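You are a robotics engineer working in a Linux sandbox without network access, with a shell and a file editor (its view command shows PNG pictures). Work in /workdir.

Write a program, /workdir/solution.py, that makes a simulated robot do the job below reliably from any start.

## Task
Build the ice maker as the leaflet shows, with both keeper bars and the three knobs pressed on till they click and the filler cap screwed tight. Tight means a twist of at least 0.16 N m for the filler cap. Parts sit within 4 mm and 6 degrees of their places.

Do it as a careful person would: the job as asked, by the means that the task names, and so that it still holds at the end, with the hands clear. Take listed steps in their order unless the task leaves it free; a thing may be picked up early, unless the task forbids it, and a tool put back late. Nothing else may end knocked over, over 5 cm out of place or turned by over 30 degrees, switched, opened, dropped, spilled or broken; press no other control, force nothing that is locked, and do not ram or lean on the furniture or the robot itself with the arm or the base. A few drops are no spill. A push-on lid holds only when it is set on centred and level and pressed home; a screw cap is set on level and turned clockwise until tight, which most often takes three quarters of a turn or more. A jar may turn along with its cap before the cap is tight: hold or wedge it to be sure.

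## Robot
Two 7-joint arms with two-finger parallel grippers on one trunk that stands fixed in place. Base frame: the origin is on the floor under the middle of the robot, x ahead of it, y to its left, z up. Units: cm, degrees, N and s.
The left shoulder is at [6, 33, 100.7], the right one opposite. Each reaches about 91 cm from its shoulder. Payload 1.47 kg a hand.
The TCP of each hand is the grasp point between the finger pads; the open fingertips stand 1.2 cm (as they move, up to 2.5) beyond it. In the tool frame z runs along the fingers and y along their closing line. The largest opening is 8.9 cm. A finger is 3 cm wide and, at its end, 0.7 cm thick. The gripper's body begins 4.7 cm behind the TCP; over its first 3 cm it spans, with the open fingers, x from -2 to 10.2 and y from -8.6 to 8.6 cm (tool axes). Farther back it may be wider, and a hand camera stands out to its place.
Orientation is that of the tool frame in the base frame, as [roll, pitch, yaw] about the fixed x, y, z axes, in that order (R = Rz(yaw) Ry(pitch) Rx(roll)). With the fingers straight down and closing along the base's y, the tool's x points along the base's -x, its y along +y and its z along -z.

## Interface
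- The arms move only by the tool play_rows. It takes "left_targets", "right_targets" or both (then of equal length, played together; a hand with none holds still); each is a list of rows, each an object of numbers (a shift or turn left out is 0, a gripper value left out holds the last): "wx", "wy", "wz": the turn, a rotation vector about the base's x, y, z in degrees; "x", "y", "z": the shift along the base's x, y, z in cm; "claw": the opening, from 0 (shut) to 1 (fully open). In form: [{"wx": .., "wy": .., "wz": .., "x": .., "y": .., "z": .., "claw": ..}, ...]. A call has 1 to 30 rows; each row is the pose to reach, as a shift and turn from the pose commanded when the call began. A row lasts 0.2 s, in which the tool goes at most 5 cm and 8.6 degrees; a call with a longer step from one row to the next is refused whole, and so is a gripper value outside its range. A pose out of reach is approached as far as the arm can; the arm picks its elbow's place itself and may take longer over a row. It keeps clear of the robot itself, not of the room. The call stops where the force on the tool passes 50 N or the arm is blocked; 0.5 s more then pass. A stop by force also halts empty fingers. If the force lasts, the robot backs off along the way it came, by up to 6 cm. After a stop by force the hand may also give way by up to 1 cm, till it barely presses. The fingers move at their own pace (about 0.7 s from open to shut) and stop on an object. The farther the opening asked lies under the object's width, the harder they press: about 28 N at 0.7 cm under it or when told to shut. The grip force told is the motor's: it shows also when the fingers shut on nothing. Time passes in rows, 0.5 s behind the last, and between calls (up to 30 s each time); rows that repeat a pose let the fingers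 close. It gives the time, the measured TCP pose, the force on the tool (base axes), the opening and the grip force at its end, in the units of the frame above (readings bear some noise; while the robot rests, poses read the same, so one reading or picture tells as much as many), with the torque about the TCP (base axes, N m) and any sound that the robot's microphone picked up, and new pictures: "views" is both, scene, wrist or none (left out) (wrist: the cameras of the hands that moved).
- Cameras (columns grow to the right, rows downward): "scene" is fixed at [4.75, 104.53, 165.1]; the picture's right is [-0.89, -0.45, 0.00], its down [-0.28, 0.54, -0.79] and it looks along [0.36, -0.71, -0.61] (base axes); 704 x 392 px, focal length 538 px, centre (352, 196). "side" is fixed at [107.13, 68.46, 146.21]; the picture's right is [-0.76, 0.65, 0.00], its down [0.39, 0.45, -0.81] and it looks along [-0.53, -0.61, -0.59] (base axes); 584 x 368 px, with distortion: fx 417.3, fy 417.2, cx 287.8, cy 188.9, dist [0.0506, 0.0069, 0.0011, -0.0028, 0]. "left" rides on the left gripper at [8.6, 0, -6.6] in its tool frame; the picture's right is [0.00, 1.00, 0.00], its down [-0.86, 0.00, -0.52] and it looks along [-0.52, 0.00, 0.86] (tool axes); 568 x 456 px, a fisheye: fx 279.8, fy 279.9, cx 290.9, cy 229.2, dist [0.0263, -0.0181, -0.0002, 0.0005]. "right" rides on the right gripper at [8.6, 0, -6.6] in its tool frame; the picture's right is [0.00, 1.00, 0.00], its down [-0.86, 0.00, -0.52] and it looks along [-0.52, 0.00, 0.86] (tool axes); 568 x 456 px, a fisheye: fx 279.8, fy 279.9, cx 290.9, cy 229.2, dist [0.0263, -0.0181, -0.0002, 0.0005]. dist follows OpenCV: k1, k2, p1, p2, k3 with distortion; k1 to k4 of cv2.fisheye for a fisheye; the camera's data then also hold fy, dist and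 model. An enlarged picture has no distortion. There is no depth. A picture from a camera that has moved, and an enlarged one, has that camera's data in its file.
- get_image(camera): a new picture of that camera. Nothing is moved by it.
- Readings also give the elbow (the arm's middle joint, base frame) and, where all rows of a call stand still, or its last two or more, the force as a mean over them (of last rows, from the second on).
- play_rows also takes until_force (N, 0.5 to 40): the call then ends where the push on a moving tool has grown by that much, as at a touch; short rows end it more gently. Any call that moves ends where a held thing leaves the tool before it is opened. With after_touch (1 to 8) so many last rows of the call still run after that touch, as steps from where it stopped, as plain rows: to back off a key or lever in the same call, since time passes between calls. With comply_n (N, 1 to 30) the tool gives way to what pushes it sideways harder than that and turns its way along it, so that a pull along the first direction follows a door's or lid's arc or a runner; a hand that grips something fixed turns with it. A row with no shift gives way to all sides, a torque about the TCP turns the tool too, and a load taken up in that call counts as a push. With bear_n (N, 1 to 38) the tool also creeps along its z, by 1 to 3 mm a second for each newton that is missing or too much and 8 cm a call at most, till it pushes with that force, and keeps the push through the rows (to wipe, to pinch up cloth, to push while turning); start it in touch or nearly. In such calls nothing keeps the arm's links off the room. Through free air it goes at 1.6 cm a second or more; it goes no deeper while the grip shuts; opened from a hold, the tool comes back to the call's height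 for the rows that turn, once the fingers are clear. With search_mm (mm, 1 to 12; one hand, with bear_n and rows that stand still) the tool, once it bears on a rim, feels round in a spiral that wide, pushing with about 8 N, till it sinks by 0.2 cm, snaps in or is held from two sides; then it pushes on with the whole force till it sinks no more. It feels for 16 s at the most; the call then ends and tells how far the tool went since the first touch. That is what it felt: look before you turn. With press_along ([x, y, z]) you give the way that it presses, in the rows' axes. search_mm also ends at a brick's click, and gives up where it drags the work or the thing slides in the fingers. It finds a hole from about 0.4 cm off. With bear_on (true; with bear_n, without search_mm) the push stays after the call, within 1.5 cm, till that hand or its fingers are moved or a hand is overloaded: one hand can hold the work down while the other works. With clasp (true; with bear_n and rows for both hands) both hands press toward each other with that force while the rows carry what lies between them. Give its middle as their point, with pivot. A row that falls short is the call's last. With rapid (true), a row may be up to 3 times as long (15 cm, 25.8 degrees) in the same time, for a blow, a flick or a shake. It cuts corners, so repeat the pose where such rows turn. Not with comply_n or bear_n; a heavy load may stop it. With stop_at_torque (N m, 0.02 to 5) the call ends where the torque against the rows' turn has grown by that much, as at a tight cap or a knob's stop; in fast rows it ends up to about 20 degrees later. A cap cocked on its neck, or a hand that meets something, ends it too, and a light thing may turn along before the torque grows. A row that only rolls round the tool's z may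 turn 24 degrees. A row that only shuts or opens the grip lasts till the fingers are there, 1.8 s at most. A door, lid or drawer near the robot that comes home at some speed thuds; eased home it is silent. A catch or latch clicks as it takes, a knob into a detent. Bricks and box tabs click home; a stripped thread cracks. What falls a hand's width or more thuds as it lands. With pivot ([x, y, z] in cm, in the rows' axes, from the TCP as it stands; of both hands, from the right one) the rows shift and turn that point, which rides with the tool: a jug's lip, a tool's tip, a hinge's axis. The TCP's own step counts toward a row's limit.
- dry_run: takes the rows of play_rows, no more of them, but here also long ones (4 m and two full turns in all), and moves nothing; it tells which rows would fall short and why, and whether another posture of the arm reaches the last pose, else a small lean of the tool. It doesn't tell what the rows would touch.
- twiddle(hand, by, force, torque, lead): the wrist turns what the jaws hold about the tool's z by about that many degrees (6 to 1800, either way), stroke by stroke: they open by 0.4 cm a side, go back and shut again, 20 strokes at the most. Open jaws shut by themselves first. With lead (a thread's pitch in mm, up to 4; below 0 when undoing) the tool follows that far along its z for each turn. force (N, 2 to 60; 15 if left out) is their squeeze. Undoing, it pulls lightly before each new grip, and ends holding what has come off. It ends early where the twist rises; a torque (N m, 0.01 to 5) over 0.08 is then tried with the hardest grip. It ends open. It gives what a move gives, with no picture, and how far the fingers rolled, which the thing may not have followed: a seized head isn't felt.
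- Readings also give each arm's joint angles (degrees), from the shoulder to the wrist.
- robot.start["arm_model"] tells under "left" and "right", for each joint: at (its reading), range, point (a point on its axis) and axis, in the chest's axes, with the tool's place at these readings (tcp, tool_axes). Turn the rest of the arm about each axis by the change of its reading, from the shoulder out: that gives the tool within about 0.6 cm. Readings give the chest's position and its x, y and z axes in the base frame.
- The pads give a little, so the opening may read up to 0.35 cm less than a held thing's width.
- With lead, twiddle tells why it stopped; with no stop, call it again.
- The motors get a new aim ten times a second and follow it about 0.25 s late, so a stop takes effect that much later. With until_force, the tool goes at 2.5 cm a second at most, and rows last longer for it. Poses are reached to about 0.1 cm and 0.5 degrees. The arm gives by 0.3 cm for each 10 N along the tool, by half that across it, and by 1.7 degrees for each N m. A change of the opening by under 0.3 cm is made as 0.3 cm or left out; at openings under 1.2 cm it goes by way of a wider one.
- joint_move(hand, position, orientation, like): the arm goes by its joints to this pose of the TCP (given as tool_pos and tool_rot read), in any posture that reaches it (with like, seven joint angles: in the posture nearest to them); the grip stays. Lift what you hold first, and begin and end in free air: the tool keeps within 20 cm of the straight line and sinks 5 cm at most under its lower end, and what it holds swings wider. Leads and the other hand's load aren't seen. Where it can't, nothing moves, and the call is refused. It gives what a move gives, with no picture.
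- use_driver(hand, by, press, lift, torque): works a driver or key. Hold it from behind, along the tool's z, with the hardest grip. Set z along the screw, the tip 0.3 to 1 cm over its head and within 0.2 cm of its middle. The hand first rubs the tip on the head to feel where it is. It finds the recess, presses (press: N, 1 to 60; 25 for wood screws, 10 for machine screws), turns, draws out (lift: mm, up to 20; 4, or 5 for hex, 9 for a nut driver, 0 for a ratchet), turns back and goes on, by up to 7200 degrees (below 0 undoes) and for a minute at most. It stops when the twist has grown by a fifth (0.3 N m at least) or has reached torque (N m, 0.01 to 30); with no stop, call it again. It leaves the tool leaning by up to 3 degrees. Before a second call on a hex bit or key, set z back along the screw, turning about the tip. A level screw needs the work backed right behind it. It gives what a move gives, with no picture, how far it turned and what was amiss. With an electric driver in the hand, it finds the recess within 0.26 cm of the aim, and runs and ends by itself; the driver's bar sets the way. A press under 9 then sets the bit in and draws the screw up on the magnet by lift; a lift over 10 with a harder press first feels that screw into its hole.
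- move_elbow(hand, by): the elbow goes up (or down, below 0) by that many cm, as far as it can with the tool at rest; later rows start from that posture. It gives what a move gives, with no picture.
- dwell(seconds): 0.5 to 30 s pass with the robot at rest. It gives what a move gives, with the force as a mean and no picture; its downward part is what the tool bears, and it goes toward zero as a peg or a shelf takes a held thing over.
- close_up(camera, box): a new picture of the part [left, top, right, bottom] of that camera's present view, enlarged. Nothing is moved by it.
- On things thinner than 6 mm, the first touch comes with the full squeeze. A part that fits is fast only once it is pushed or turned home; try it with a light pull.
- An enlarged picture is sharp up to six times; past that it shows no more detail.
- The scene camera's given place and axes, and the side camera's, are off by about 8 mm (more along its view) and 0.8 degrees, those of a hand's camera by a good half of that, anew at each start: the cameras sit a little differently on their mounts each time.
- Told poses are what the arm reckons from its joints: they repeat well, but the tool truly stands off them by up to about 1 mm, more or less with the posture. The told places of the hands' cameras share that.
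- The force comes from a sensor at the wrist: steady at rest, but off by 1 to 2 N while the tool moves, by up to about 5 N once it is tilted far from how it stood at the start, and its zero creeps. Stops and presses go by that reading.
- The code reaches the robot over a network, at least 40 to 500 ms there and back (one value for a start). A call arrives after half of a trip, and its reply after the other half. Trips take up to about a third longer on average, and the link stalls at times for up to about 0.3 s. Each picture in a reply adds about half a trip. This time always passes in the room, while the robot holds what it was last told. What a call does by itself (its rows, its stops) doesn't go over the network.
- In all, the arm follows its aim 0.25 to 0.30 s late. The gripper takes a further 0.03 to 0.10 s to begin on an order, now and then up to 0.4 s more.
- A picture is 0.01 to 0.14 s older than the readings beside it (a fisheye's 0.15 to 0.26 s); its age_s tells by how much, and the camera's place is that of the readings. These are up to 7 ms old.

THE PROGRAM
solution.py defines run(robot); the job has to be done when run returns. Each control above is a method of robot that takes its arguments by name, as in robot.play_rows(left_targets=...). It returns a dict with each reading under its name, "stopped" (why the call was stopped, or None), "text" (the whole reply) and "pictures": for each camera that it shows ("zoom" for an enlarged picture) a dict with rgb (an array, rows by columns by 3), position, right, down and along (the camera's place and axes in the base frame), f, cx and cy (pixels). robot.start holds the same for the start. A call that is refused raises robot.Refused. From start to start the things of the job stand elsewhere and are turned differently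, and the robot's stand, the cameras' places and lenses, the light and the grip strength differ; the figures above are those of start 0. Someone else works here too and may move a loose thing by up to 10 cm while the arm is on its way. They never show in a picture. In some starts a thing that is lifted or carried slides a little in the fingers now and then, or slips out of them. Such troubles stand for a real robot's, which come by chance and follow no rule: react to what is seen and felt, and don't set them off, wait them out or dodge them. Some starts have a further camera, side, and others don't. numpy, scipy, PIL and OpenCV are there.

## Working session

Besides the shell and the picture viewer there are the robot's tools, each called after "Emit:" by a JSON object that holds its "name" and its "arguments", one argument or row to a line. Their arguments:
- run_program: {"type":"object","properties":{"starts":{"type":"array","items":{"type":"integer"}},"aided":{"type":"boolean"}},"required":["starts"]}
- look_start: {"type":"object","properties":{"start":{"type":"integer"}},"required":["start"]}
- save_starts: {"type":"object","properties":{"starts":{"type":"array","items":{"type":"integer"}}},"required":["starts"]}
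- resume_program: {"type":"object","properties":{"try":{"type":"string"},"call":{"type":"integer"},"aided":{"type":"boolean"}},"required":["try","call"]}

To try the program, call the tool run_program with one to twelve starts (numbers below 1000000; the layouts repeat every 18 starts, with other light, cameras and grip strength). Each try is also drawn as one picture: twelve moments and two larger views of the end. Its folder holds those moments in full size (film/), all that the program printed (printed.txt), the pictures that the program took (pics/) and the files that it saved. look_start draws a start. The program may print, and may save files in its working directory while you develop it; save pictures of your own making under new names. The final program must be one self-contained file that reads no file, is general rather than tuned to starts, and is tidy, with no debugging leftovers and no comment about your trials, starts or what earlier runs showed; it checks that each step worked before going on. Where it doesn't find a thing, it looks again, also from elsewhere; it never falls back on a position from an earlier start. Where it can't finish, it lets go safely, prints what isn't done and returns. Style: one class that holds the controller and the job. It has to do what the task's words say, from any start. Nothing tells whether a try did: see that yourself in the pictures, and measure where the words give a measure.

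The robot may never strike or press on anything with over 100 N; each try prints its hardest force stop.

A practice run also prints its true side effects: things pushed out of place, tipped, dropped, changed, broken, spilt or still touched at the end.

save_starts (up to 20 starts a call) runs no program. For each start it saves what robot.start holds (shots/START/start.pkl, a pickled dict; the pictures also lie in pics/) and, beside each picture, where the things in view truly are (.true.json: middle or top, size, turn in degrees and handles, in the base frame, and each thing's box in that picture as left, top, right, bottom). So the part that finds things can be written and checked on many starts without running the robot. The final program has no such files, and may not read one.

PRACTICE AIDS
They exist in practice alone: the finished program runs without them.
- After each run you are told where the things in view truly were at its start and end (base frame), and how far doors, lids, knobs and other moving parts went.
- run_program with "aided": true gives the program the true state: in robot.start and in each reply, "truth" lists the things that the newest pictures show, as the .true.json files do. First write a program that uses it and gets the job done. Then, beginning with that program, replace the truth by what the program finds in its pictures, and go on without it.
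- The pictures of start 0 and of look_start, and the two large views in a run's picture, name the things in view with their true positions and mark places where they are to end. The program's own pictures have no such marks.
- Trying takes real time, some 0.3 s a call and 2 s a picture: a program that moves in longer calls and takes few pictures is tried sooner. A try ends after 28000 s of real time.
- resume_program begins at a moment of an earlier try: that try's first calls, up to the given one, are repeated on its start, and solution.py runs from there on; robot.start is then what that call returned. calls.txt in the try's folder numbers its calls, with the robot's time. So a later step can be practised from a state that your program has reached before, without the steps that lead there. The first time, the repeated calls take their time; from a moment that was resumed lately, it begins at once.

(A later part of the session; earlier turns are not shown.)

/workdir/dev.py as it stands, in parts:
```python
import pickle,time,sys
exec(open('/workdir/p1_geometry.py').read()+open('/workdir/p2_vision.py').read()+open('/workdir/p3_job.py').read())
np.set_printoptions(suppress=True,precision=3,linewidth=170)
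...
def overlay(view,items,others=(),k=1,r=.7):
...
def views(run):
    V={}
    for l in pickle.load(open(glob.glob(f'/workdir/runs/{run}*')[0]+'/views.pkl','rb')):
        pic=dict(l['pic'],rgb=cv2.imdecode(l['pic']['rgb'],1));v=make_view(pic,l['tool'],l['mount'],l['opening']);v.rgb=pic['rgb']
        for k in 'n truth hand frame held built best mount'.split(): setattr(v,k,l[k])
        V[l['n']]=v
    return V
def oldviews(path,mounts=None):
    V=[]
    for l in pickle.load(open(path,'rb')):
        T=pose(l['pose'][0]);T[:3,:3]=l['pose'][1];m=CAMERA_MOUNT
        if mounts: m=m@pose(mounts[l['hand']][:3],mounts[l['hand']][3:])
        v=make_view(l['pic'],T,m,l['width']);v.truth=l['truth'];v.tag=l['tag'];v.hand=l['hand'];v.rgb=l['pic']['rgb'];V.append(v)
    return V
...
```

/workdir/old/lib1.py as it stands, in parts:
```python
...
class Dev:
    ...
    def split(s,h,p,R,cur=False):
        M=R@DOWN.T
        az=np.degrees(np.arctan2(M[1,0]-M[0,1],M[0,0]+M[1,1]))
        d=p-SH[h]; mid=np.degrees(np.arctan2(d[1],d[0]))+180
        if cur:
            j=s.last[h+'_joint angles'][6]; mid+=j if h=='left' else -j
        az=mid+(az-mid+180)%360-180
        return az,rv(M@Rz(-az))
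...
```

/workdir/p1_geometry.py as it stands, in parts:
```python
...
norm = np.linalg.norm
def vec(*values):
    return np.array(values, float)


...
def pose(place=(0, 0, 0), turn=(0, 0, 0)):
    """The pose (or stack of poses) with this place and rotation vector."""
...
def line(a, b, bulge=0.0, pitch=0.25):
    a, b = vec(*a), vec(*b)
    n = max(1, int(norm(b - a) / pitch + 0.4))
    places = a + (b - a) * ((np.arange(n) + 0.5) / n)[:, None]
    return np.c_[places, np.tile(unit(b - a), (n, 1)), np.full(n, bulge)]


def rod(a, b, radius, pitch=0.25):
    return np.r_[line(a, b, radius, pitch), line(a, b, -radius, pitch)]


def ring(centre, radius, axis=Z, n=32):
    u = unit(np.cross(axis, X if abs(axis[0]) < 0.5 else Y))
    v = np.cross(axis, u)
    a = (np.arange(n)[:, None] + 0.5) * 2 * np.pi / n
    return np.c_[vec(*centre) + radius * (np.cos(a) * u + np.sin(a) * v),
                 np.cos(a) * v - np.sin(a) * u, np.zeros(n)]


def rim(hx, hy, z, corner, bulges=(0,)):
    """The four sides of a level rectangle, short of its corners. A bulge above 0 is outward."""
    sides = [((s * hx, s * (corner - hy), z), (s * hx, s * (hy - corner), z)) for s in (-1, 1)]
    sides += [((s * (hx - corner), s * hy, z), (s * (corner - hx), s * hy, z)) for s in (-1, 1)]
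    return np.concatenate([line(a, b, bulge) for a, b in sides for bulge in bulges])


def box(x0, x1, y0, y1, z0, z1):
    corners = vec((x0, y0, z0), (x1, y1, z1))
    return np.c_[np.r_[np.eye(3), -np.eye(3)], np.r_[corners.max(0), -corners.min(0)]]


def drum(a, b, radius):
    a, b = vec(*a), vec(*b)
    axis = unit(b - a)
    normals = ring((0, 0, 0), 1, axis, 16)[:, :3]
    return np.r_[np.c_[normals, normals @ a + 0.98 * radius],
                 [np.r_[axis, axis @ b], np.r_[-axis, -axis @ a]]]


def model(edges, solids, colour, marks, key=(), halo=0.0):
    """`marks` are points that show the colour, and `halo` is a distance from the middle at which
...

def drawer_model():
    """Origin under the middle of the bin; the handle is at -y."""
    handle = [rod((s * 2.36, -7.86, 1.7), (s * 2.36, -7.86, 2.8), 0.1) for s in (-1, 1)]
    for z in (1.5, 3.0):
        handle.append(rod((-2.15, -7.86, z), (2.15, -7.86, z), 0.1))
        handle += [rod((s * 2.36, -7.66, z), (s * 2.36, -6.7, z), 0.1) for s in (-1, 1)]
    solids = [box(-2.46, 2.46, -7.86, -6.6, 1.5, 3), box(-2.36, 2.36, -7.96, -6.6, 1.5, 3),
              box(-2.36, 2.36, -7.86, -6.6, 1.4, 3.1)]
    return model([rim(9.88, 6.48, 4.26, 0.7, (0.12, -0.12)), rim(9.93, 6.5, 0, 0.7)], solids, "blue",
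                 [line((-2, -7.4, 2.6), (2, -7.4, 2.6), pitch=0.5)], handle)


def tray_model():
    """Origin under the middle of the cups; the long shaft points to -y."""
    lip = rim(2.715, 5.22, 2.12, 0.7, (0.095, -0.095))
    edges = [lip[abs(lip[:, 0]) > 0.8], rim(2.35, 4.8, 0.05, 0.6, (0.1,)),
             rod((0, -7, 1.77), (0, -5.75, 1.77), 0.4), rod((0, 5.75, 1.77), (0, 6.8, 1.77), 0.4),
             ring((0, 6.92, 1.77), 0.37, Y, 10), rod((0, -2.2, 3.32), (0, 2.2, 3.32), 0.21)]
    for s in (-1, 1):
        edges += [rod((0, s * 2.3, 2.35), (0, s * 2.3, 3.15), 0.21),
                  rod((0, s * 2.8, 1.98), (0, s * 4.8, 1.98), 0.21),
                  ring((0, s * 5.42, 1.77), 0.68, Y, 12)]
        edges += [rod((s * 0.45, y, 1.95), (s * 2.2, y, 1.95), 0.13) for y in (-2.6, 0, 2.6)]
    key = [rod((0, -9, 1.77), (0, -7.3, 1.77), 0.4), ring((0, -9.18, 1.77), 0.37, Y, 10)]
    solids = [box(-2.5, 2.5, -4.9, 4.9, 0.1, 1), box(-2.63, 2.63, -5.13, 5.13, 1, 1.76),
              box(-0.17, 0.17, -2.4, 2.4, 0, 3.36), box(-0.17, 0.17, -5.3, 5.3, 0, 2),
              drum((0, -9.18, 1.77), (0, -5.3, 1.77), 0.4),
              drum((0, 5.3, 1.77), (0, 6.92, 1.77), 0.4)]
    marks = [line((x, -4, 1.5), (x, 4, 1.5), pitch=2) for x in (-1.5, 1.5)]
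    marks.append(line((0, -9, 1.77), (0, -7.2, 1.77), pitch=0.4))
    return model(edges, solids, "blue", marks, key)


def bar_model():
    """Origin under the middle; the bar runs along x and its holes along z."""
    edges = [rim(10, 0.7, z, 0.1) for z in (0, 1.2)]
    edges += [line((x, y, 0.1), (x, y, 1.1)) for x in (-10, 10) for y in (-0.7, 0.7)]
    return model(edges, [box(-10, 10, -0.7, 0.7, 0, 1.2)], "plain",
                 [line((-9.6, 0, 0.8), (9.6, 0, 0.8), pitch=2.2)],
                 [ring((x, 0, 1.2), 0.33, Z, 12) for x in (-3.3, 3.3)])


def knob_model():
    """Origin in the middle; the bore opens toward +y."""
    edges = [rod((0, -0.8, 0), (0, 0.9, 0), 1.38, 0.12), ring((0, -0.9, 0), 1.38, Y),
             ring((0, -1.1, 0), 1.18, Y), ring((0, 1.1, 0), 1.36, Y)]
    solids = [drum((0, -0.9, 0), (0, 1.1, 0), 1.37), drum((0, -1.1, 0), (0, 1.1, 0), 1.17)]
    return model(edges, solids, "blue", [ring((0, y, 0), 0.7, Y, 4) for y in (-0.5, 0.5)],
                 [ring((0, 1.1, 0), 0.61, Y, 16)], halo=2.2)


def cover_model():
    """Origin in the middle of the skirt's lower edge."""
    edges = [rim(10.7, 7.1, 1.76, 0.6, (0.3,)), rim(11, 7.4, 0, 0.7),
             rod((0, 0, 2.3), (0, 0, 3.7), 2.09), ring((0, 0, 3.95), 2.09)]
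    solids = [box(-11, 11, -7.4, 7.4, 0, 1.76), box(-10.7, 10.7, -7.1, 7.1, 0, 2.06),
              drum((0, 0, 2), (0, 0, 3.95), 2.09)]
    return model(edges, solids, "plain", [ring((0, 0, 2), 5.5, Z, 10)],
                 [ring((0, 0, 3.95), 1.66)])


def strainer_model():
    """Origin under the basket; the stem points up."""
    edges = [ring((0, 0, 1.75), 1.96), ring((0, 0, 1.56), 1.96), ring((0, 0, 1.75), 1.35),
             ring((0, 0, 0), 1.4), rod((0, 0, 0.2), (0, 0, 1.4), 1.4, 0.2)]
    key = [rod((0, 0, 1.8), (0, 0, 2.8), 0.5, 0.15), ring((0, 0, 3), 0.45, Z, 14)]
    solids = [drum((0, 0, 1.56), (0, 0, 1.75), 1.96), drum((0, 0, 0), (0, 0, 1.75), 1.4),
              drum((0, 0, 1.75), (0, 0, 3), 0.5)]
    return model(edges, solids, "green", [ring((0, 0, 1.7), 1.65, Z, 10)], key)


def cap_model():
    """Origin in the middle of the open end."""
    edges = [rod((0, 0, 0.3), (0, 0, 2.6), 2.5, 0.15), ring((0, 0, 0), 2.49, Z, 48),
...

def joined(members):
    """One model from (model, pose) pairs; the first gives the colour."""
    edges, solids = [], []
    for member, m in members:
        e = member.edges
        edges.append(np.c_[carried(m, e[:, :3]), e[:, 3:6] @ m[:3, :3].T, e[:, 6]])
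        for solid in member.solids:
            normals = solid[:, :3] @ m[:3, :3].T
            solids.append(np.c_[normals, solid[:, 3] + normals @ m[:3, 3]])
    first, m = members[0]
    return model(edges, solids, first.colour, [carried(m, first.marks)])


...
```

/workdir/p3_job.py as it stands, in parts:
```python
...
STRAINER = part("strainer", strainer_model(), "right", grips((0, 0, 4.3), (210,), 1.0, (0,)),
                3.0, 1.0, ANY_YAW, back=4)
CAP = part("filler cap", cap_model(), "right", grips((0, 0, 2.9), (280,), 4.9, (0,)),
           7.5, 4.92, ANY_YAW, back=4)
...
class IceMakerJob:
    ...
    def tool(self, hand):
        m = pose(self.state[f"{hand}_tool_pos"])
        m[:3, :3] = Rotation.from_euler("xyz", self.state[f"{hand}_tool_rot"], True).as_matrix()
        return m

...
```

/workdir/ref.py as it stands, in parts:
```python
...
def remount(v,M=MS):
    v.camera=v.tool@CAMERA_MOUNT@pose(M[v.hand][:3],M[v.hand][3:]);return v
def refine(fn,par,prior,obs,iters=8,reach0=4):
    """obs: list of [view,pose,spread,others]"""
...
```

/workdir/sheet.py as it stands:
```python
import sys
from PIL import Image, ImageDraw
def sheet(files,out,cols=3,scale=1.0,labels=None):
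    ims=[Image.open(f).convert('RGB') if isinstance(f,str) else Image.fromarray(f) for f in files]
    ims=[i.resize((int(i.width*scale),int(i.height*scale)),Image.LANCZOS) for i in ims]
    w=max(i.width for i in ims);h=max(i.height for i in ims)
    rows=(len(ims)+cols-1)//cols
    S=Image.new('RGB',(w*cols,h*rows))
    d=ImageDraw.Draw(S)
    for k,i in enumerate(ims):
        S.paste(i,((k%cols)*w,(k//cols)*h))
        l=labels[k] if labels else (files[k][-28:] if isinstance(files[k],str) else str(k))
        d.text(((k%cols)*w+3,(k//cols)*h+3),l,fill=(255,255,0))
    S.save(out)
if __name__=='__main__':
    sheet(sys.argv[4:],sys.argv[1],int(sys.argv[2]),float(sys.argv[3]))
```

View /workdir/v/a.png

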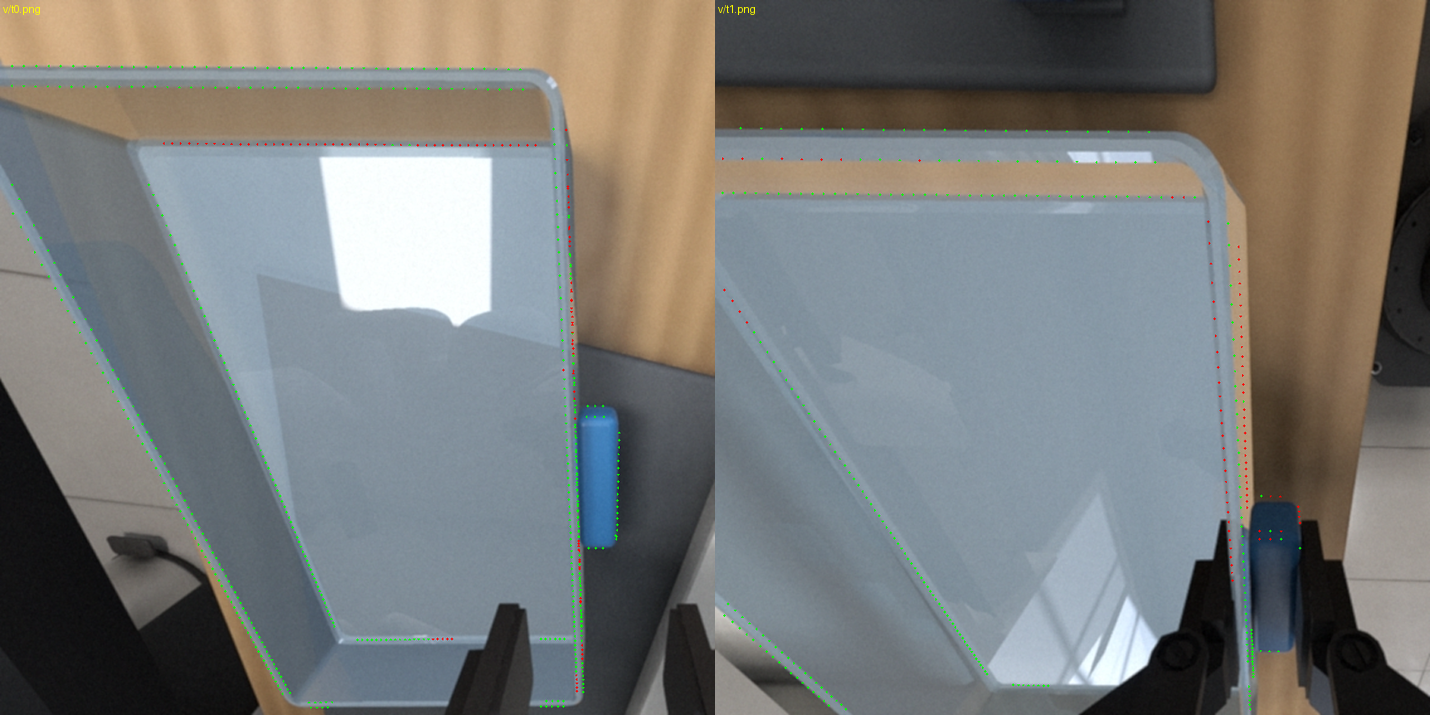

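```bash
cd /workdir && python - <<'E'
s=open('p1_geometry.py').read()
a=s.index('def drawer_model');b=s.index('def tray_model')
s=s[:a]+'''def drawer_model():
    """Origin under the middle of the bin; the handle is at -y."""
    handle = [rod((s * 2.39, -7.89, 1.6), (s * 2.39, -7.89, 2.7), 0.1) for s in (-1, 1)]
    for z in (1.4, 2.95):
        handle.append(rod((-2.1, -7.89, z), (2.1, -7.89, z), 0.1))
        handle += [rod((s * 2.39, -7.6, z), (s * 2.39, -6.75, z), 0.1) for s in (-1, 1)]
    solids = [box(-2.49, 2.49, -7.89, -6.6, 1.4, 2.95), box(-2.39, 2.39, -7.99, -6.6, 1.4, 2.95),
              box(-2.39, 2.39, -7.89, -6.6, 1.3, 3.05)]
    edges = [rim(9.98, 6.59, 4.35, 0.8), rim(9.7, 6.31, 4.3, 0.5), rim(9.72, 6.37, 0.23, 0.8)]
    return model(edges, solids, "blue", [line((-2, -7.4, 2.6), (2, -7.4, 2.6), pitch=0.5)], handle)


'''+s[b:]
open('p1_geometry.py','w').write(s)
E
ls -ld --time-style=full-iso runs/013_*/printed.txt | awk '{print $7,$9}'; tail -qn1 runs/013_*/printed.txt | cut -c1-100 | head -3; for r in 009 010 011 012; do ls runs/${r}_start1 | tr '\n' ' ' | cut -c1-300; echo; done
cat > t2.py <<'E'
exec(open('ref.py').read())
for r in ('009','010','011'):
    for p in glob.glob(f'runs/{r}_start1/*.pkl'):
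        V=oldviews(p);print(p,[(i,v.tag,v.hand[0]) for i,v in enumerate(V)])
E
python t2.py
```

```text
08:57:23.901600433 runs/013_start0/printed.txt
08:57:12.745262604 runs/013_start10/printed.txt
08:56:08.817582199 runs/013_start11/printed.txt
08:58:21.842038896 runs/013_start12/printed.txt
08:56:10.487634362 runs/013_start2/printed.txt
08:56:10.549116208 runs/013_start3/printed.txt
08:58:33.469860783 runs/013_start4/printed.txt
08:57:23.503637442 runs/013_start5/printed.txt
08:57:20.184038814 runs/013_start6/printed.txt
08:58:36.221301481 runs/013_start7/printed.txt
08:56:02.786799966 runs/013_start8/printed.txt
08:58:29.833323121 runs/013_start9/printed.txt
calls.txt film film.png fit01_bar.png fit02_heldbar.png fit03_frame.png fit04_bar.png fit05_bar.png fit06_heldbar.png fit07_frame.png fit08_bar.png log.pkl pics printed.txt solution.py 

calls.txt film film.png fit01_asm.png fit02_tray.png fit03_asm.png fit04_heldbar.png fit05_asm.png fit06_asm.png fit07_bar.png fit08_heldbar.png fit09_asm.png fit10_asm.png fit11_bar.png fit12_knob.png fit13_heldknob.png fit14_asm.png fit15_asm.png fit16_asm.png fit17_knob.png fit18_knob.png fit19_h

calls.txt film film.png fit01_cover.png fit02_heldcover.png fit03_asm.png fit04_strainer.png fit05_heldstrainer.png fit06_cover.png fit07_strainer.png fit08_cap.png fit09_heldcap.png fit10_cover.png log.pkl pics printed.txt solution.py 

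calls.txt film film.png pics printed.txt solution.py 

runs/009_start1/log.pkl [(0, '', 'r'), (1, '', 'r'), (2, '', 'r'), (3, '', 'r'), (4, '', 'r'), (5, '', 'r')]
runs/010_start1/log.pkl [(0, '', 'r'), (1, '', 'r'), (2, '', 'r'), (3, '', 'r'), (4, '', 'r'), (5, '', 'r'), (6, '', 'r'), (7, '', 'r'), (8, '', 'r'), (9, '', 'r'), (10, '', 'r'), (11, '', 'r'), (12, '', 'r'), (13, '', 'r'), (14, '', 'r'), (15, '', 'r'), (16, '', 'r'), (17, '', 'r'), (18, '', 'r'), (19, '', 'r'), (20, '', 'r')]
runs/011_start1/log.pkl [(0, '', 'l'), (1, '', 'l'), (2, '', 'l'), (3, '', 'r'), (4, '', 'r'), (5, '', 'r'), (6, '', 'r'), (7, '', 'r'), (8, '', 'r'), (9, '', 'r')]
```

```bash
cd /workdir && cat > t2.py <<'E'
exec(open('ref.py').read())
A=[remount(v) for v in oldviews('runs/010_start1/log.pkl')];B=[remount(v) for v in oldviews('runs/011_start1/log.pkl')]
V={n:remount(v) for n,v in views('015').items()}
for nm,L in (('A',A),('B',B)):
    for i,v in enumerate(L):
        v.n=nm+str(i)
        c=v.camera[:3,3]+v.camera[:3,2]*15
        print(v.n,v.opening,v.tool[:3,3].round(1),[(t['name'].split()[-1],t['centre'],t['yaw'],t['tilt']) for t in v.truth if 'centre' in t and t['name'].split()[-1] in ('knob','cap','strainer','cover') and norm(vec(*t['centre'])-v.tool[:3,3])<13]) if i>9 or nm=='B' else 0
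E
python t2.py | cut -c1-260; python sheet.py v/a.png 4 0.62 runs/010_start1/fit1[2378]*.png runs/011_start1/fit0[12456789]*.png
```

```text
A10 4.2 [53.5  4.  90.9] [('knob', [53.3, 2.4, 82.4], -1.0, 90)]
A11 4.2 [ 35.8 -11.8  82.8] [('strainer', [36.5, -23.0, 76.3], -90.0, 0), ('knob', [36.2, -11.8, 76.2], -90.0, 90), ('knob', [36.2, -17.4, 76.2], -90.0, 90)]
A12 2.68 [46.8 -1.8 83.8] [('knob', [53.3, 2.4, 82.4], -1.0, 90), ('knob', [46.8, -1.5, 82.1], -1.0, 90)]
A13 2.68 [46.8 -1.8 83.8] [('knob', [53.3, 2.4, 82.4], -1.0, 90), ('knob', [46.8, -1.5, 82.1], -1.0, 90)]
A14 2.68 [46.8 -1.8 83.8] [('knob', [53.3, 2.2, 82.4], -1.0, 90), ('knob', [46.8, -1.5, 82.1], -1.0, 90)]
A15 4.2 [46.8  2.7 90.8] [('knob', [53.2, 2.4, 82.4], 0.0, 90), ('knob', [46.6, 2.5, 82.4], -1.0, 90)]
A16 4.2 [ 35.8 -17.4  82.8] [('strainer', [36.5, -23.0, 76.3], -90.0, 0), ('knob', [36.2, -17.4, 76.2], -90.0, 90)]
A17 2.68 [40.1 -1.9 84.2] [('knob', [46.6, 2.5, 82.4], -1.0, 90), ('knob', [40.1, -1.6, 82.5], -1.0, 89)]
A18 2.68 [40.1 -1.9 84.2] [('knob', [46.6, 2.5, 82.4], -1.0, 90), ('knob', [40.0, -1.6, 82.5], -1.0, 89)]
A19 2.68 [40.1 -1.9 84.2] [('knob', [46.6, 2.3, 82.4], 0.0, 90), ('knob', [40.0, -1.6, 82.5], -1.0, 89)]
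A20 4.2 [40.1  3.6 90.8] [('knob', [46.5, 1.6, 82.4], 0.0, 90), ('knob', [39.9, 1.8, 82.4], 0.0, 90)]
B0 6.43 [59.6 35.6 90.2] []
B1 4.2 [46.5  4.5 96. ] [('cover', [46.4, 4.3, 93.5], 0.0, 3)]
B2 4.2 [46.5  4.5 96. ] [('cover', [46.4, 4.3, 93.5], 0.0, 3)]
B3 3.0 [ 36.5 -23.   85.1] [('strainer', [36.5, -23.0, 76.3], -90.0, 0), ('cap', [35.0, -29.8, 76.3], -170.0, 0)]
B4 1.0 [42.4 10.5 95.3] [('cover', [46.6, 10.3, 86.2], 0.0, 0), ('strainer', [42.4, 10.5, 92.5], -90.0, 0)]
B5 1.0 [42.4 10.5 95.3] [('cover', [46.6, 10.3, 86.2], 0.0, 0), ('strainer', [42.4, 10.5, 92.5], -90.0, 0)]
B6 2.95 [46.9 10.4 98.2] [('cover', [46.7, 10.4, 86.2], 0.0, 0), ('strainer', [46.7, 10.4, 88.2], -90.0, 0)]
B7 7.56 [ 35.  -29.8  84.8] [('cap', [35.0, -29.8, 76.3], -170.0, 0)]
B8 4.92 [47.4  5.4 95.2] [('cover', [46.7, 10.4, 86.2], 0.0, 0), ('strainer', [46.7, 10.4, 88.2], -90.0, 0), ('cap', [47.5, 5.3, 93.8], -70.0, 1)]
B9 4.92 [47.4  5.4 95.2] [('cover', [46.7, 10.4, 86.2], 0.0, 0), ('strainer', [46.7, 10.4, 88.2], -90.0, 0), ('cap', [47.4, 5.3, 93.8], -70.0, 1)]
```

View /workdir/v/a.png

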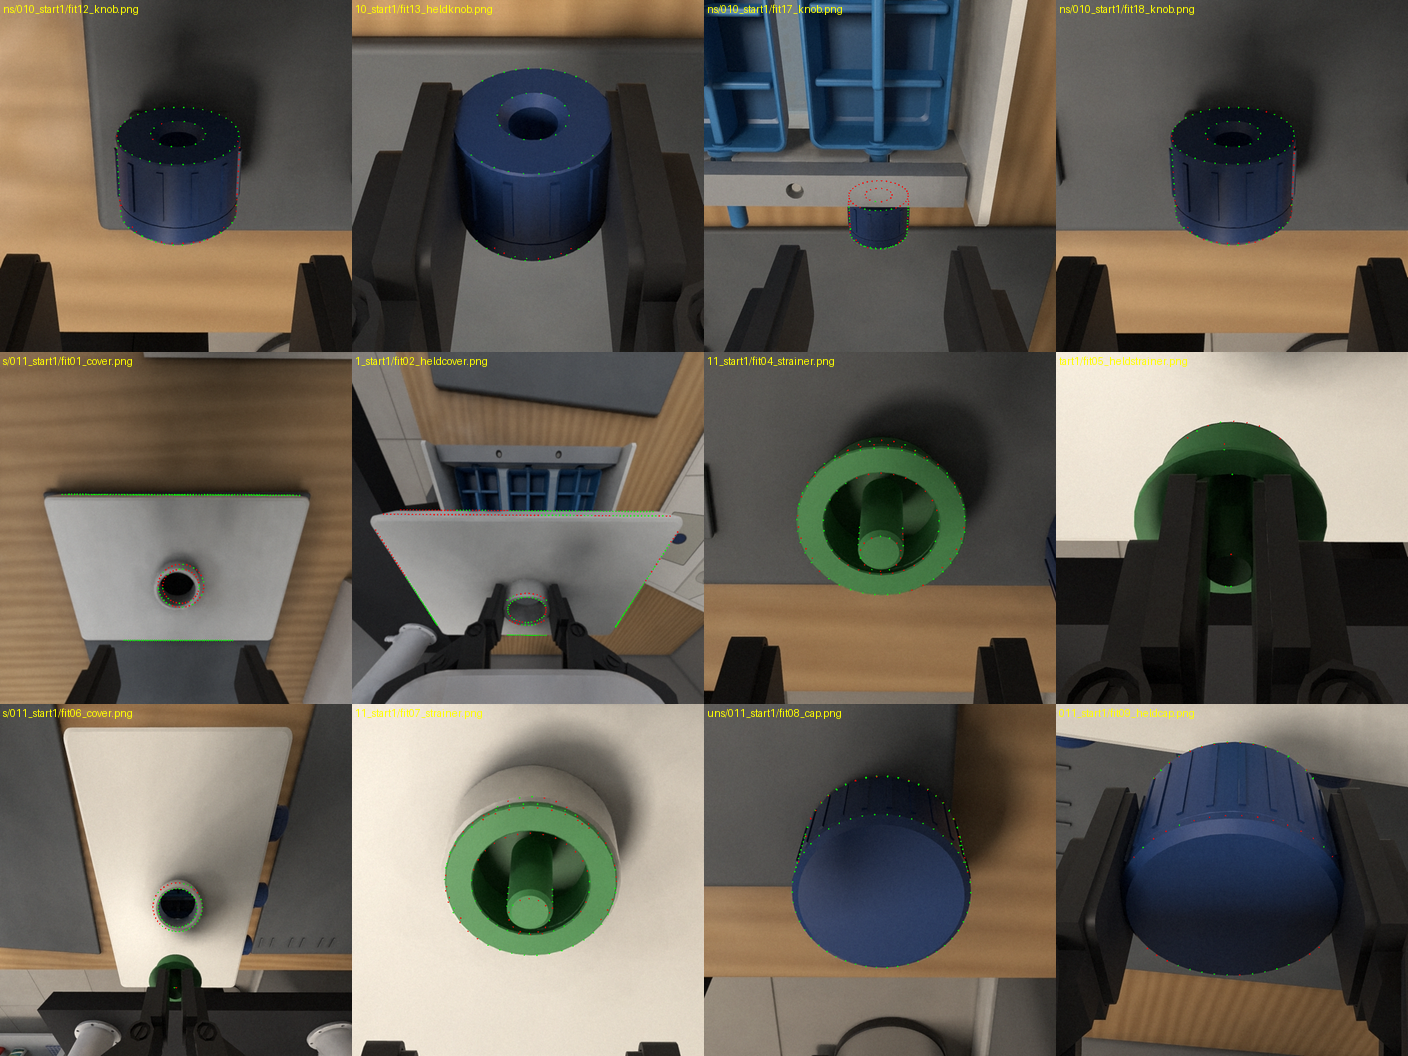

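```bash
cd /workdir && cat > t2.py <<'E'
exec(open('ref.py').read())
A=[remount(v) for v in oldviews('runs/010_start1/log.pkl')];B=[remount(v) for v in oldviews('runs/011_start1/log.pkl')]
V={n:remount(v) for n,v in views('015').items()}
for nm,L in (('A',A),('B',B)):
    for i,v in enumerate(L): v.n=nm+str(i)
O=[np.zeros((1,3))];ims=[]
def go(fn,par,obs,show,prior=.06):
    sh,ps=refine(fn,par,dict.fromkeys(par,prior),obs,10,5)
    for j in show: ims.append(overlay(obs[j][0],[(sh,ps[j])],obs[j][3],k=1,r=.9))
def knob(r,y0,rf,yf,rb,yb,rh):
    edges = [rod((0, -0.5, 0), (0, 0.9, 0), r, 0.12), ring((0, y0, 0), r, Y),ring((0, yf, 0), rf, Y), ring((0, yb, 0), rb, Y)]
    solids = [drum((0, y0, 0), (0, yb, 0), rb), drum((0, yf, 0), (0, yb, 0), rf)]
    return model(edges, solids, "blue", O,[ring((0, yb, 0), rh, Y, 16)])
P_=(.04,.04,.04,.5,.5,2)
go(knob,dict(r=1.36,y0=-.9,rf=1.18,yf=-1.1,rb=1.35,yb=1.1,rh=.61),[[A[11],pose((36.2,-11.8,76.2),Z*-90),P_,()],[A[16],pose((36.2,-17.4,76.2),Z*-90),P_,()],[A[12],pose((46.8,-1.5,82.1),Z*-1),P_,()],[A[17],pose((40.1,-1.6,82.5),Z*-1),P_,()],[V[38],pose((36.2,-17.4,76.2),Z*-90),P_,()]],(0,2))
def cover(hx,hy,zt,r,bx,by,nr,nz,ro,ri,zi):
    edges = [rim(hx, hy, zt, 0.6, (r,)), rim(bx, by, 0, 0.7), rod((0, 0, 2.3), (0, 0, 3.7), nr), ring((0, 0, nz), ro)]
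    solids = [box(-bx, bx, -by, by, 0, zt), box(-hx, hx, -hy, hy, 0, zt+r),drum((0, 0, 2), (0, 0, nz), nr)]
    return model(edges, solids, "plain", O,[ring((0, 0, zi), ri)])
c0=pose((59.6,35.6,74.81),Z*85)
go(cover,dict(hx=10.7,hy=7.1,zt=1.76,r=.3,bx=11,by=7.4,nr=2.09,nz=3.95,ro=2.09,ri=1.66,zi=3.95),[[B[0],c0,(.1,.1,.005,.01,.01,1),()],[V[3],c0,(.1,.1,.005,.01,.01,1),()],[V[10],c0,(.1,.1,.005,.01,.01,1),()],[B[5],pose((46.6,10.3,84.2)),(.1,.1,.03,.01,.01,1),[(STRAINER.shape,pose((42.4,10.5,91)))]],[B[9],pose((46.7,10.4,84.2)),(.1,.1,.03,.01,.01,1),[(CAP.shape,pose((47.4,5.3,92.25))),(STRAINER.shape,pose((46.7,10.4,86.7)))]],[B[2],pose((46.4,4.3,91.45),Y*3),(.1,.1,.1,2,2,1),()]],(0,3,5))
def strainer(R,z1,z0,ri,rb,rs,rt):
    edges = [ring((0, 0, z1), R), ring((0, 0, z0), R), ring((0, 0, z1), ri),ring((0, 0, 0), rb), rod((0, 0, 0.2), (0, 0, 1.4), rb, 0.2)]
    key = [rod((0, 0, 1.8), (0, 0, 2.8), rs, 0.15), ring((0, 0, 3), rt, Z, 14)]
    solids = [drum((0, 0, z0), (0, 0, z1), R), drum((0, 0, 0), (0, 0, z1), rb),drum((0, 0, z1), (0, 0, 3), rs)]
    return model(edges, solids, "green", O, key)
go(strainer,dict(R=1.96,z1=1.75,z0=1.56,ri=1.35,rb=1.4,rs=.5,rt=.45),[[B[3],pose((36.5,-23,74.81)),(.05,.05,.005,.01,.01,.01),()],[B[4],pose((42.4,10.5,91)),(.04,.04,.04,1,1,.01),()],[B[6],pose((46.7,10.4,86.7)),(.04,.04,.04,.1,.1,.01),()],[V[25],pose((36.5,-23,74.81)),(.05,.05,.005,.01,.01,.01),()]],(0,1))
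def cap(r,r0,z1,rt,zt):
    edges = [rod((0, 0, 0.3), (0, 0, 2.6), r, 0.15), ring((0, 0, 0), r0, Z, 48),ring((0, 0, z1), r0, Z, 48), ring((0, 0, zt), rt, Z, 48)]
    solids = [drum((0, 0, 0), (0, 0, z1), r0), drum((0, 0, 0), (0, 0, zt), rt)]
    return model(edges, solids, "blue", O)
go(cap,dict(r=2.5,r0=2.49,z1=2.85,rt=2.27,zt=3.07),[[B[7],pose((35,-29.8,74.81)),(.05,.05,.005,.01,.01,.01),()],[B[8],pose((47.45,5.3,92.27)),(.04,.04,.04,1,1,.01),()],[V[25],pose((35,-29.8,74.81)),(.05,.05,.005,.01,.01,.01),()],[B[3],pose((35,-29.8,74.81)),(.05,.05,.005,.01,.01,.01),()]],(0,1))
def bar(hx,hy,h,z0,r,px):
    edges = [rim(hx, hy, z, 0.15) for z in (z0, h)]
    edges += [line((x, y, 0.1), (x, y, 1.1)) for x in (-hx, hx) for y in (-hy, hy)]
    return model(edges, [box(-hx, hx, -hy, hy, z0, h)], "plain",O,[ring((x, 0, h), r, Z, 12) for x in (-px, px)])
L=(.05,.05,.005,.01,.01,1)
go(bar,dict(hx=10,hy=.7,h=1.2,z0=0,r=.33,px=3.3),[[V[35],pose((46.6,-18,74.81),Z*90),L,()],[V[35],pose((42.4,-18,74.81),Z*90),L,()],[V[38],pose((42.4,-18,74.81),Z*90),L,()],[V[41],pose((42.6,-18,74.81),Z*90),L,()],[V[36],V[36].best['keeper bar'],(.05,.05,.05,1,1,1),()],[V[25],pose((46.6,-18,74.81),Z*90),L,()]],(0,4))
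for i,im in enumerate(ims): cv2.imwrite('v/u%02d.png'%i,im)
E
python t2.py | cut -c1-330; python sheet.py v/a.png 4 0.7 v/u*.png
```

```text
{'r': (1.387, 0.003), 'y0': (-0.901, 0.02), 'rf': (1.378, 0.007), 'yf': (-0.915, 0.02), 'rb': (1.371, 0.005), 'yb': (1.118, 0.018), 'rh': (0.613, 0.005)}
A11 [ 36.21 -11.79  76.19] [ -0.1   0.1 -90.1] a0.98
A16 [ 36.23 -17.41  76.21] [ -0.    0.  -90.4] a0.96
A12 [46.79 -1.5  82.16] [-0.  0. -1.] a0.98
A17 [40.08 -1.61 82.55] [-0.5  0.  -0.7] a0.98
38 [ 36.26 -17.43  76.1 ] [  0.3  -0.3 -90.7] a0.90
{'hx': (10.728, 0.027), 'hy': (7.139, 0.027), 'zt': (1.803, 0.013), 'r': (0.285, 0.025), 'bx': (11.0, 0.06), 'by': (7.397, 0.007), 'nr': (2.104, 0.013), 'nz': (4.003, 0.021), 'ro': (2.085, 0.005), 'ri': (1.643, 0.004), 'zi': (4.014, 0.019)}
B0 [59.63 35.66 74.8 ] [ 0.   0.  85.2] a0.78
3 [59.55 35.62 74.81] [ 0.   0.  85.1] a0.99
10 [59.58 35.56 74.81] [ 0.   0.  85.2] a1.00
B5 [46.59 10.36 84.17] [-0.   0.  -0.1] a0.95
B9 [46.72 10.42 84.22] [ 0.  -0.  -0.1] a0.97
B2 [46.42  4.44 91.13] [ 4.2  3.3 -0.7] a0.77
{'R': (1.972, 0.003), 'z1': (1.728, 0.01), 'z0': (1.737, 0.011), 'ri': (1.343, 0.003), 'rb': (1.33, 0.006), 'rs': (0.51, 0.004), 'rt': (0.428, 0.004)}
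B3 [ 36.5  -23.    74.81] [-0.  0. -0.] a0.88
B4 [42.46 10.49 90.92] [ 0.1 -4.  -0. ] a0.86
B6 [46.69 10.36 86.64] [-0.  -0.1  0. ] a0.90
25 [ 36.53 -23.02  74.81] [ 0. -0. -0.] a0.84
{'r': (2.506, 0.004), 'r0': (2.504, 0.004), 'z1': (2.858, 0.014), 'rt': (2.313, 0.004), 'zt': (3.085, 0.013)}
B7 [ 35.   -29.81  74.81] [-0. -0.  0.] a0.97
B8 [47.49  5.31 92.3 ] [-0.5 -0.2  0. ] a0.93
25 [ 34.99 -29.8   74.81] [-0.  0. -0.] a0.88
B3 [ 35.01 -29.83  74.81] [ 0.  0. -0.] a1.00
{'hx': (10.033, 0.017), 'hy': (0.723, 0.001), 'h': (1.148, 0.026), 'z0': (0.107, 0.03), 'r': (0.317, 0.002), 'px': (3.306, 0.006)}
35 [ 46.64 -18.02  74.81] [-0.  -0.  89.9] a1.00
35 [ 42.42 -18.01  74.81] [-0. -0. 90.] a1.00
38 [ 42.48 -18.05  74.81] [ 0.   0.  89.9] a0.86
41 [ 42.63 -18.04  74.81] [-0.  -0.  90.2] a1.00
36 [43.34 16.6  86.6 ] [-0.1  1.6  1. ] a0.97
25 [ 46.63 -18.04  74.81] [ 0.   0.  89.9] a0.97
```

View /workdir/v/a.png

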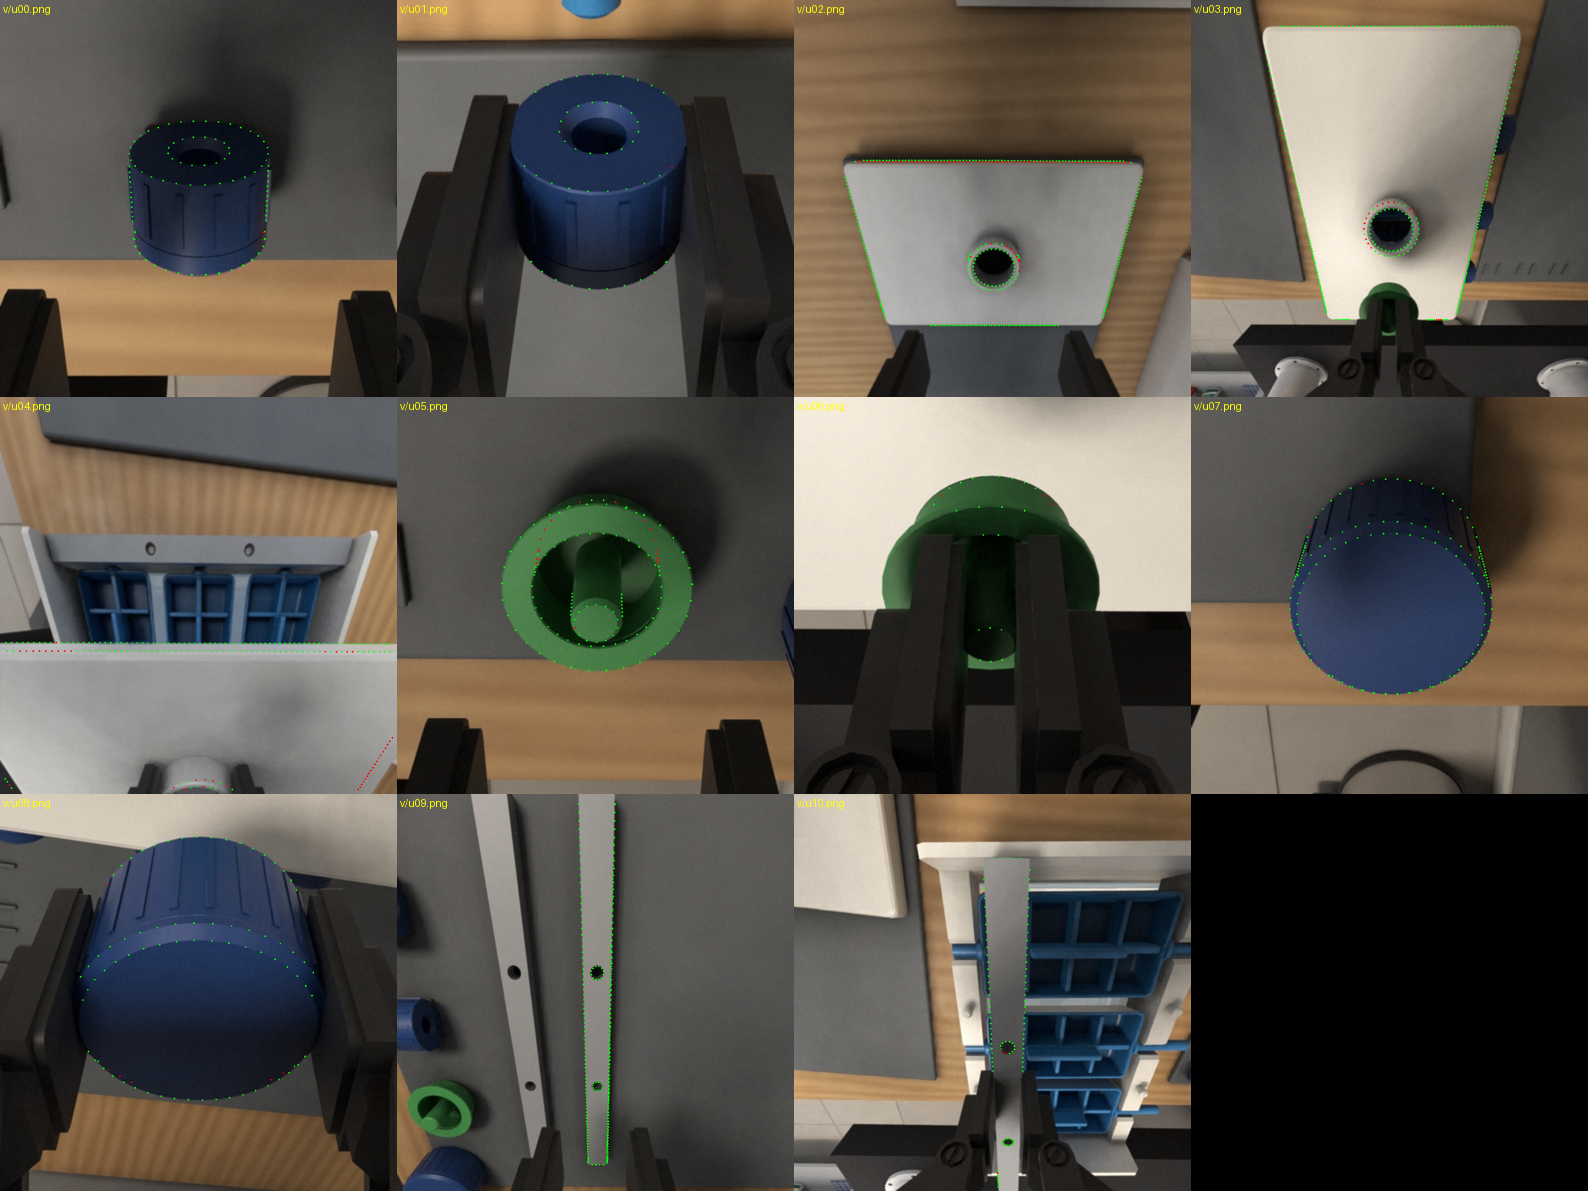

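```bash
cd /workdir && python - <<'E'
s=open('p1_geometry.py').read()
a=s.index('def bar_model');b=s.index('def joined')
s=s[:a]+'''def bar_model():
    """Origin under the middle; the bar runs along x and its holes along z."""
    edges = [rim(10.02, 0.72, z, 0.15) for z in (0.05, 1.18)]
    edges += [line((x, y, 0.1), (x, y, 1.1)) for x in (-10.02, 10.02) for y in (-0.72, 0.72)]
    return model(edges, [box(-10.02, 10.02, -0.72, 0.72, 0.05, 1.18)], "plain",
                 [line((-9.6, 0, 0.8), (9.6, 0, 0.8), pitch=2.2)],
                 [ring((x, 0, 1.18), 0.32, Z, 12) for x in (-3.3, 3.3)])


def knob_model():
    """Origin in the middle; the bore opens toward +y."""
    edges = [rod((0, -0.6, 0), (0, 0.9, 0), 1.38, 0.12), ring((0, -0.9, 0), 1.38, Y),
             ring((0, -1.1, 0), 1.18, Y), ring((0, 1.11, 0), 1.37, Y)]
    solids = [drum((0, -0.9, 0), (0, 1.11, 0), 1.38), drum((0, -1.1, 0), (0, 1.1, 0), 1.17)]
    return model(edges, solids, "blue", [ring((0, y, 0), 0.7, Y, 4) for y in (-0.5, 0.5)],
                 [ring((0, 1.11, 0), 0.61, Y, 16)], halo=2.2)


def cover_model():
    """Origin in the middle of the skirt's lower edge."""
    edges = [rim(10.73, 7.13, 1.8, 0.6, (0.285,)), rim(11, 7.4, 0, 0.7),
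             rod((0, 0, 2.3), (0, 0, 3.7), 2.1), ring((0, 0, 4), 2.09)]
    solids = [box(-11, 11, -7.4, 7.4, 0, 1.8), box(-10.73, 10.73, -7.13, 7.13, 0, 2.08),
              drum((0, 0, 2), (0, 0, 4), 2.09)]
    return model(edges, solids, "plain", [ring((0, 0, 2), 5.5, Z, 10)], [ring((0, 0, 4), 1.64)])


def strainer_model():
    """Origin under the basket; the stem points up."""
    edges = [ring((0, 0, 1.73), 1.97), ring((0, 0, 1.73), 1.34), ring((0, 0, 0), 1.35),
             rod((0, 0, 0.2), (0, 0, 1.4), 1.38, 0.2)]
    key = [rod((0, 0, 1.8), (0, 0, 2.8), 0.51, 0.15), ring((0, 0, 3), 0.43, Z, 14)]
    solids = [drum((0, 0, 1.5), (0, 0, 1.73), 1.97), drum((0, 0, 0), (0, 0, 1.73), 1.36),
              drum((0, 0, 1.73), (0, 0, 3), 0.48)]
    return model(edges, solids, "green", [ring((0, 0, 1.7), 1.65, Z, 10)], key)


def cap_model():
    """Origin in the middle of the open end."""
    edges = [rod((0, 0, 0.3), (0, 0, 2.6), 2.5, 0.15), ring((0, 0, 0), 2.5, Z, 48),
             ring((0, 0, 2.86), 2.5, Z, 48), ring((0, 0, 3.08), 2.31, Z, 48)]
    solids = [drum((0, 0, 0), (0, 0, 2.86), 2.5), drum((0, 0, 0), (0, 0, 3.08), 2.31)]
    return model(edges, solids, "blue", [ring((0, 0, 2.5), 1.8, Z, 10)], halo=3.6)


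'''+s[b:]
open('p1_geometry.py','w').write(s)
E
grep -n -B6 -A6 "BEAR True" runs/015_start1/printed.txt | cut -c1-330; grep -n -B3 -A3 -m1 "BEAR False" runs/015_start1/printed.txt | cut -c1-400; grep -n "bear_n" runs/010_start1/calls.txt | head -8 | cut -c1-200
```

```text
325-   c200 play_ r [43.47, 19.04, 88.38] [179.7, -1.0, 1.5] F[-0.7, 0.4, -0.5] T[-0.07, -0.1, -0.01] w1.40 q[-86, -58, 113, 74, 51, 78, 27] e[-6, 114] t432  
326-   c201 play_ r [43.52, 19.13, 88.37] [-179.9, -0.8, 1.9] F[-0.5, 1.0, -0.5] T[-0.12, -0.07, -0.01] w1.40 q[-86, -58, 113, 74, 52, 78, 27] e[-6, 114] t433  
327-   c202 play_ r [43.5, 19.02, 88.41] [179.6, -0.8, 1.8] F[-0.1, -0.1, -0.5] T[0.01, -0.02, 0.0] w1.40 q[-86, -58, 113, 74, 51, 79, 27] e[-6, 114] t434  
328-   c203 play_ r [43.56, 19.1, 86.32] [179.6, -0.8, 1.8] F[-0.4, 0.3, 1.0] T[-0.15, -0.08, -0.01] w1.40 q[-86, -59, 114, 75, 52, 77, 27] e[-6, 113] t437 {'until_force': 4} ["stopped in row 11 (right hand): the force on the tool changed by as much as was asked; the commanded pose now lies on the row's line, as far along as "]
329-  LOWER rest 0.13 rel [0.07, 6.31, 9.33]
330-   c204 play_ r [43.68, 19.25, 86.14] [-179.6, -1.3, 1.8] F[-8.0, -6.1, 33.9] T[-0.22, 0.1, -0.09] w1.40 q[-86, -59, 114, 75, 53, 76, 26] e[-6, 113] t440 {'bear_n': 35} ['heard: snap']
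331:  BEAR True rel [0.22, 6.5, 9.15]
332-   c205 play_ r [43.7, 19.27, 86.13] [-179.6, -1.4, 1.8] F[-0.5, 0.3, -0.1] T[-0.05, -0.08, -0.02] w2.81 q[-86, -59, 114, 76, 53, 76, 26] e[-6, 113] t442  
333-   c206 play_ r [43.41, 19.06, 87.66] [179.9, -0.6, 1.4] F[-0.3, 0.9, -0.2] T[-0.14, -0.04, -0.01] w2.81 q[-86, -58, 113, 74, 52, 78, 27] e[-6, 114] t444  
334-keeper bar: the arm fell short
335-> recover 
336-   c207 play_ r [43.44, 19.06, 87.69] [179.9, -0.6, 1.4] F[-0.4, 0.5, 0.0] T[-0.07, -0.06, -0.01] w4.28 q[-86, -58, 113, 74, 52, 78, 27] e[-6, 114] t445  
337-> find_frame 
231-   c145 play_ r [50.28, 12.12, 85.58] [-179.6, 0.7, 90.3] F[-0.6, 0.0, 0.4] T[0.03, -0.04, -0.01] w0.40 q[67, 42, -31, 80, 22, 64, -57] e[-12, 119] t291 {'until_force': 4} ["stopped in row 11 (right hand): the force on the tool changed by as much as was asked; the commanded pose now lies on the row's line, as far along as "]
232-  LOWER rest 0.13 rel [6.61, 0.04, 6.68]
233-   c146 play_ r [50.31, 12.51, 85.45] [-179.5, 0.4, 90.8] F[-2.0, 0.6, 7.7] T[-0.22, 0.02, 0.08] w0.40 q[65, 42, -28, 79, 20, 63, -56] e[-12, 119] t308 {'bear_n': 8, 'search_mm': 3} ['the right tool went since the first touch: [-0.01, 0.34, -0.06]']
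234:  BEAR False rel [6.63, 0.45, 6.55]
235-   c147 play_ r [50.29, 12.49, 85.44] [-179.5, 0.4, 90.9] F[-0.2, 0.4, -0.1] T[-0.07, -0.03, 0.0] w2.48 q[65, 42, -27, 79, 20, 63, -56] e[-13, 119] t310  
236-   c148 play_ r [50.34, 12.34, 88.92] [-179.5, 0.4, 90.8] F[-0.3, 0.5, -0.7] T[-0.1, -0.05, 0.0] w2.48 q[65, 39, -28, 77, 19, 67, -55] e[-13, 120] t312  
237-> check_seat tray [6.6, 0.0, 6.6, 0] [0.0, 0.0, 4.9, 90]
```

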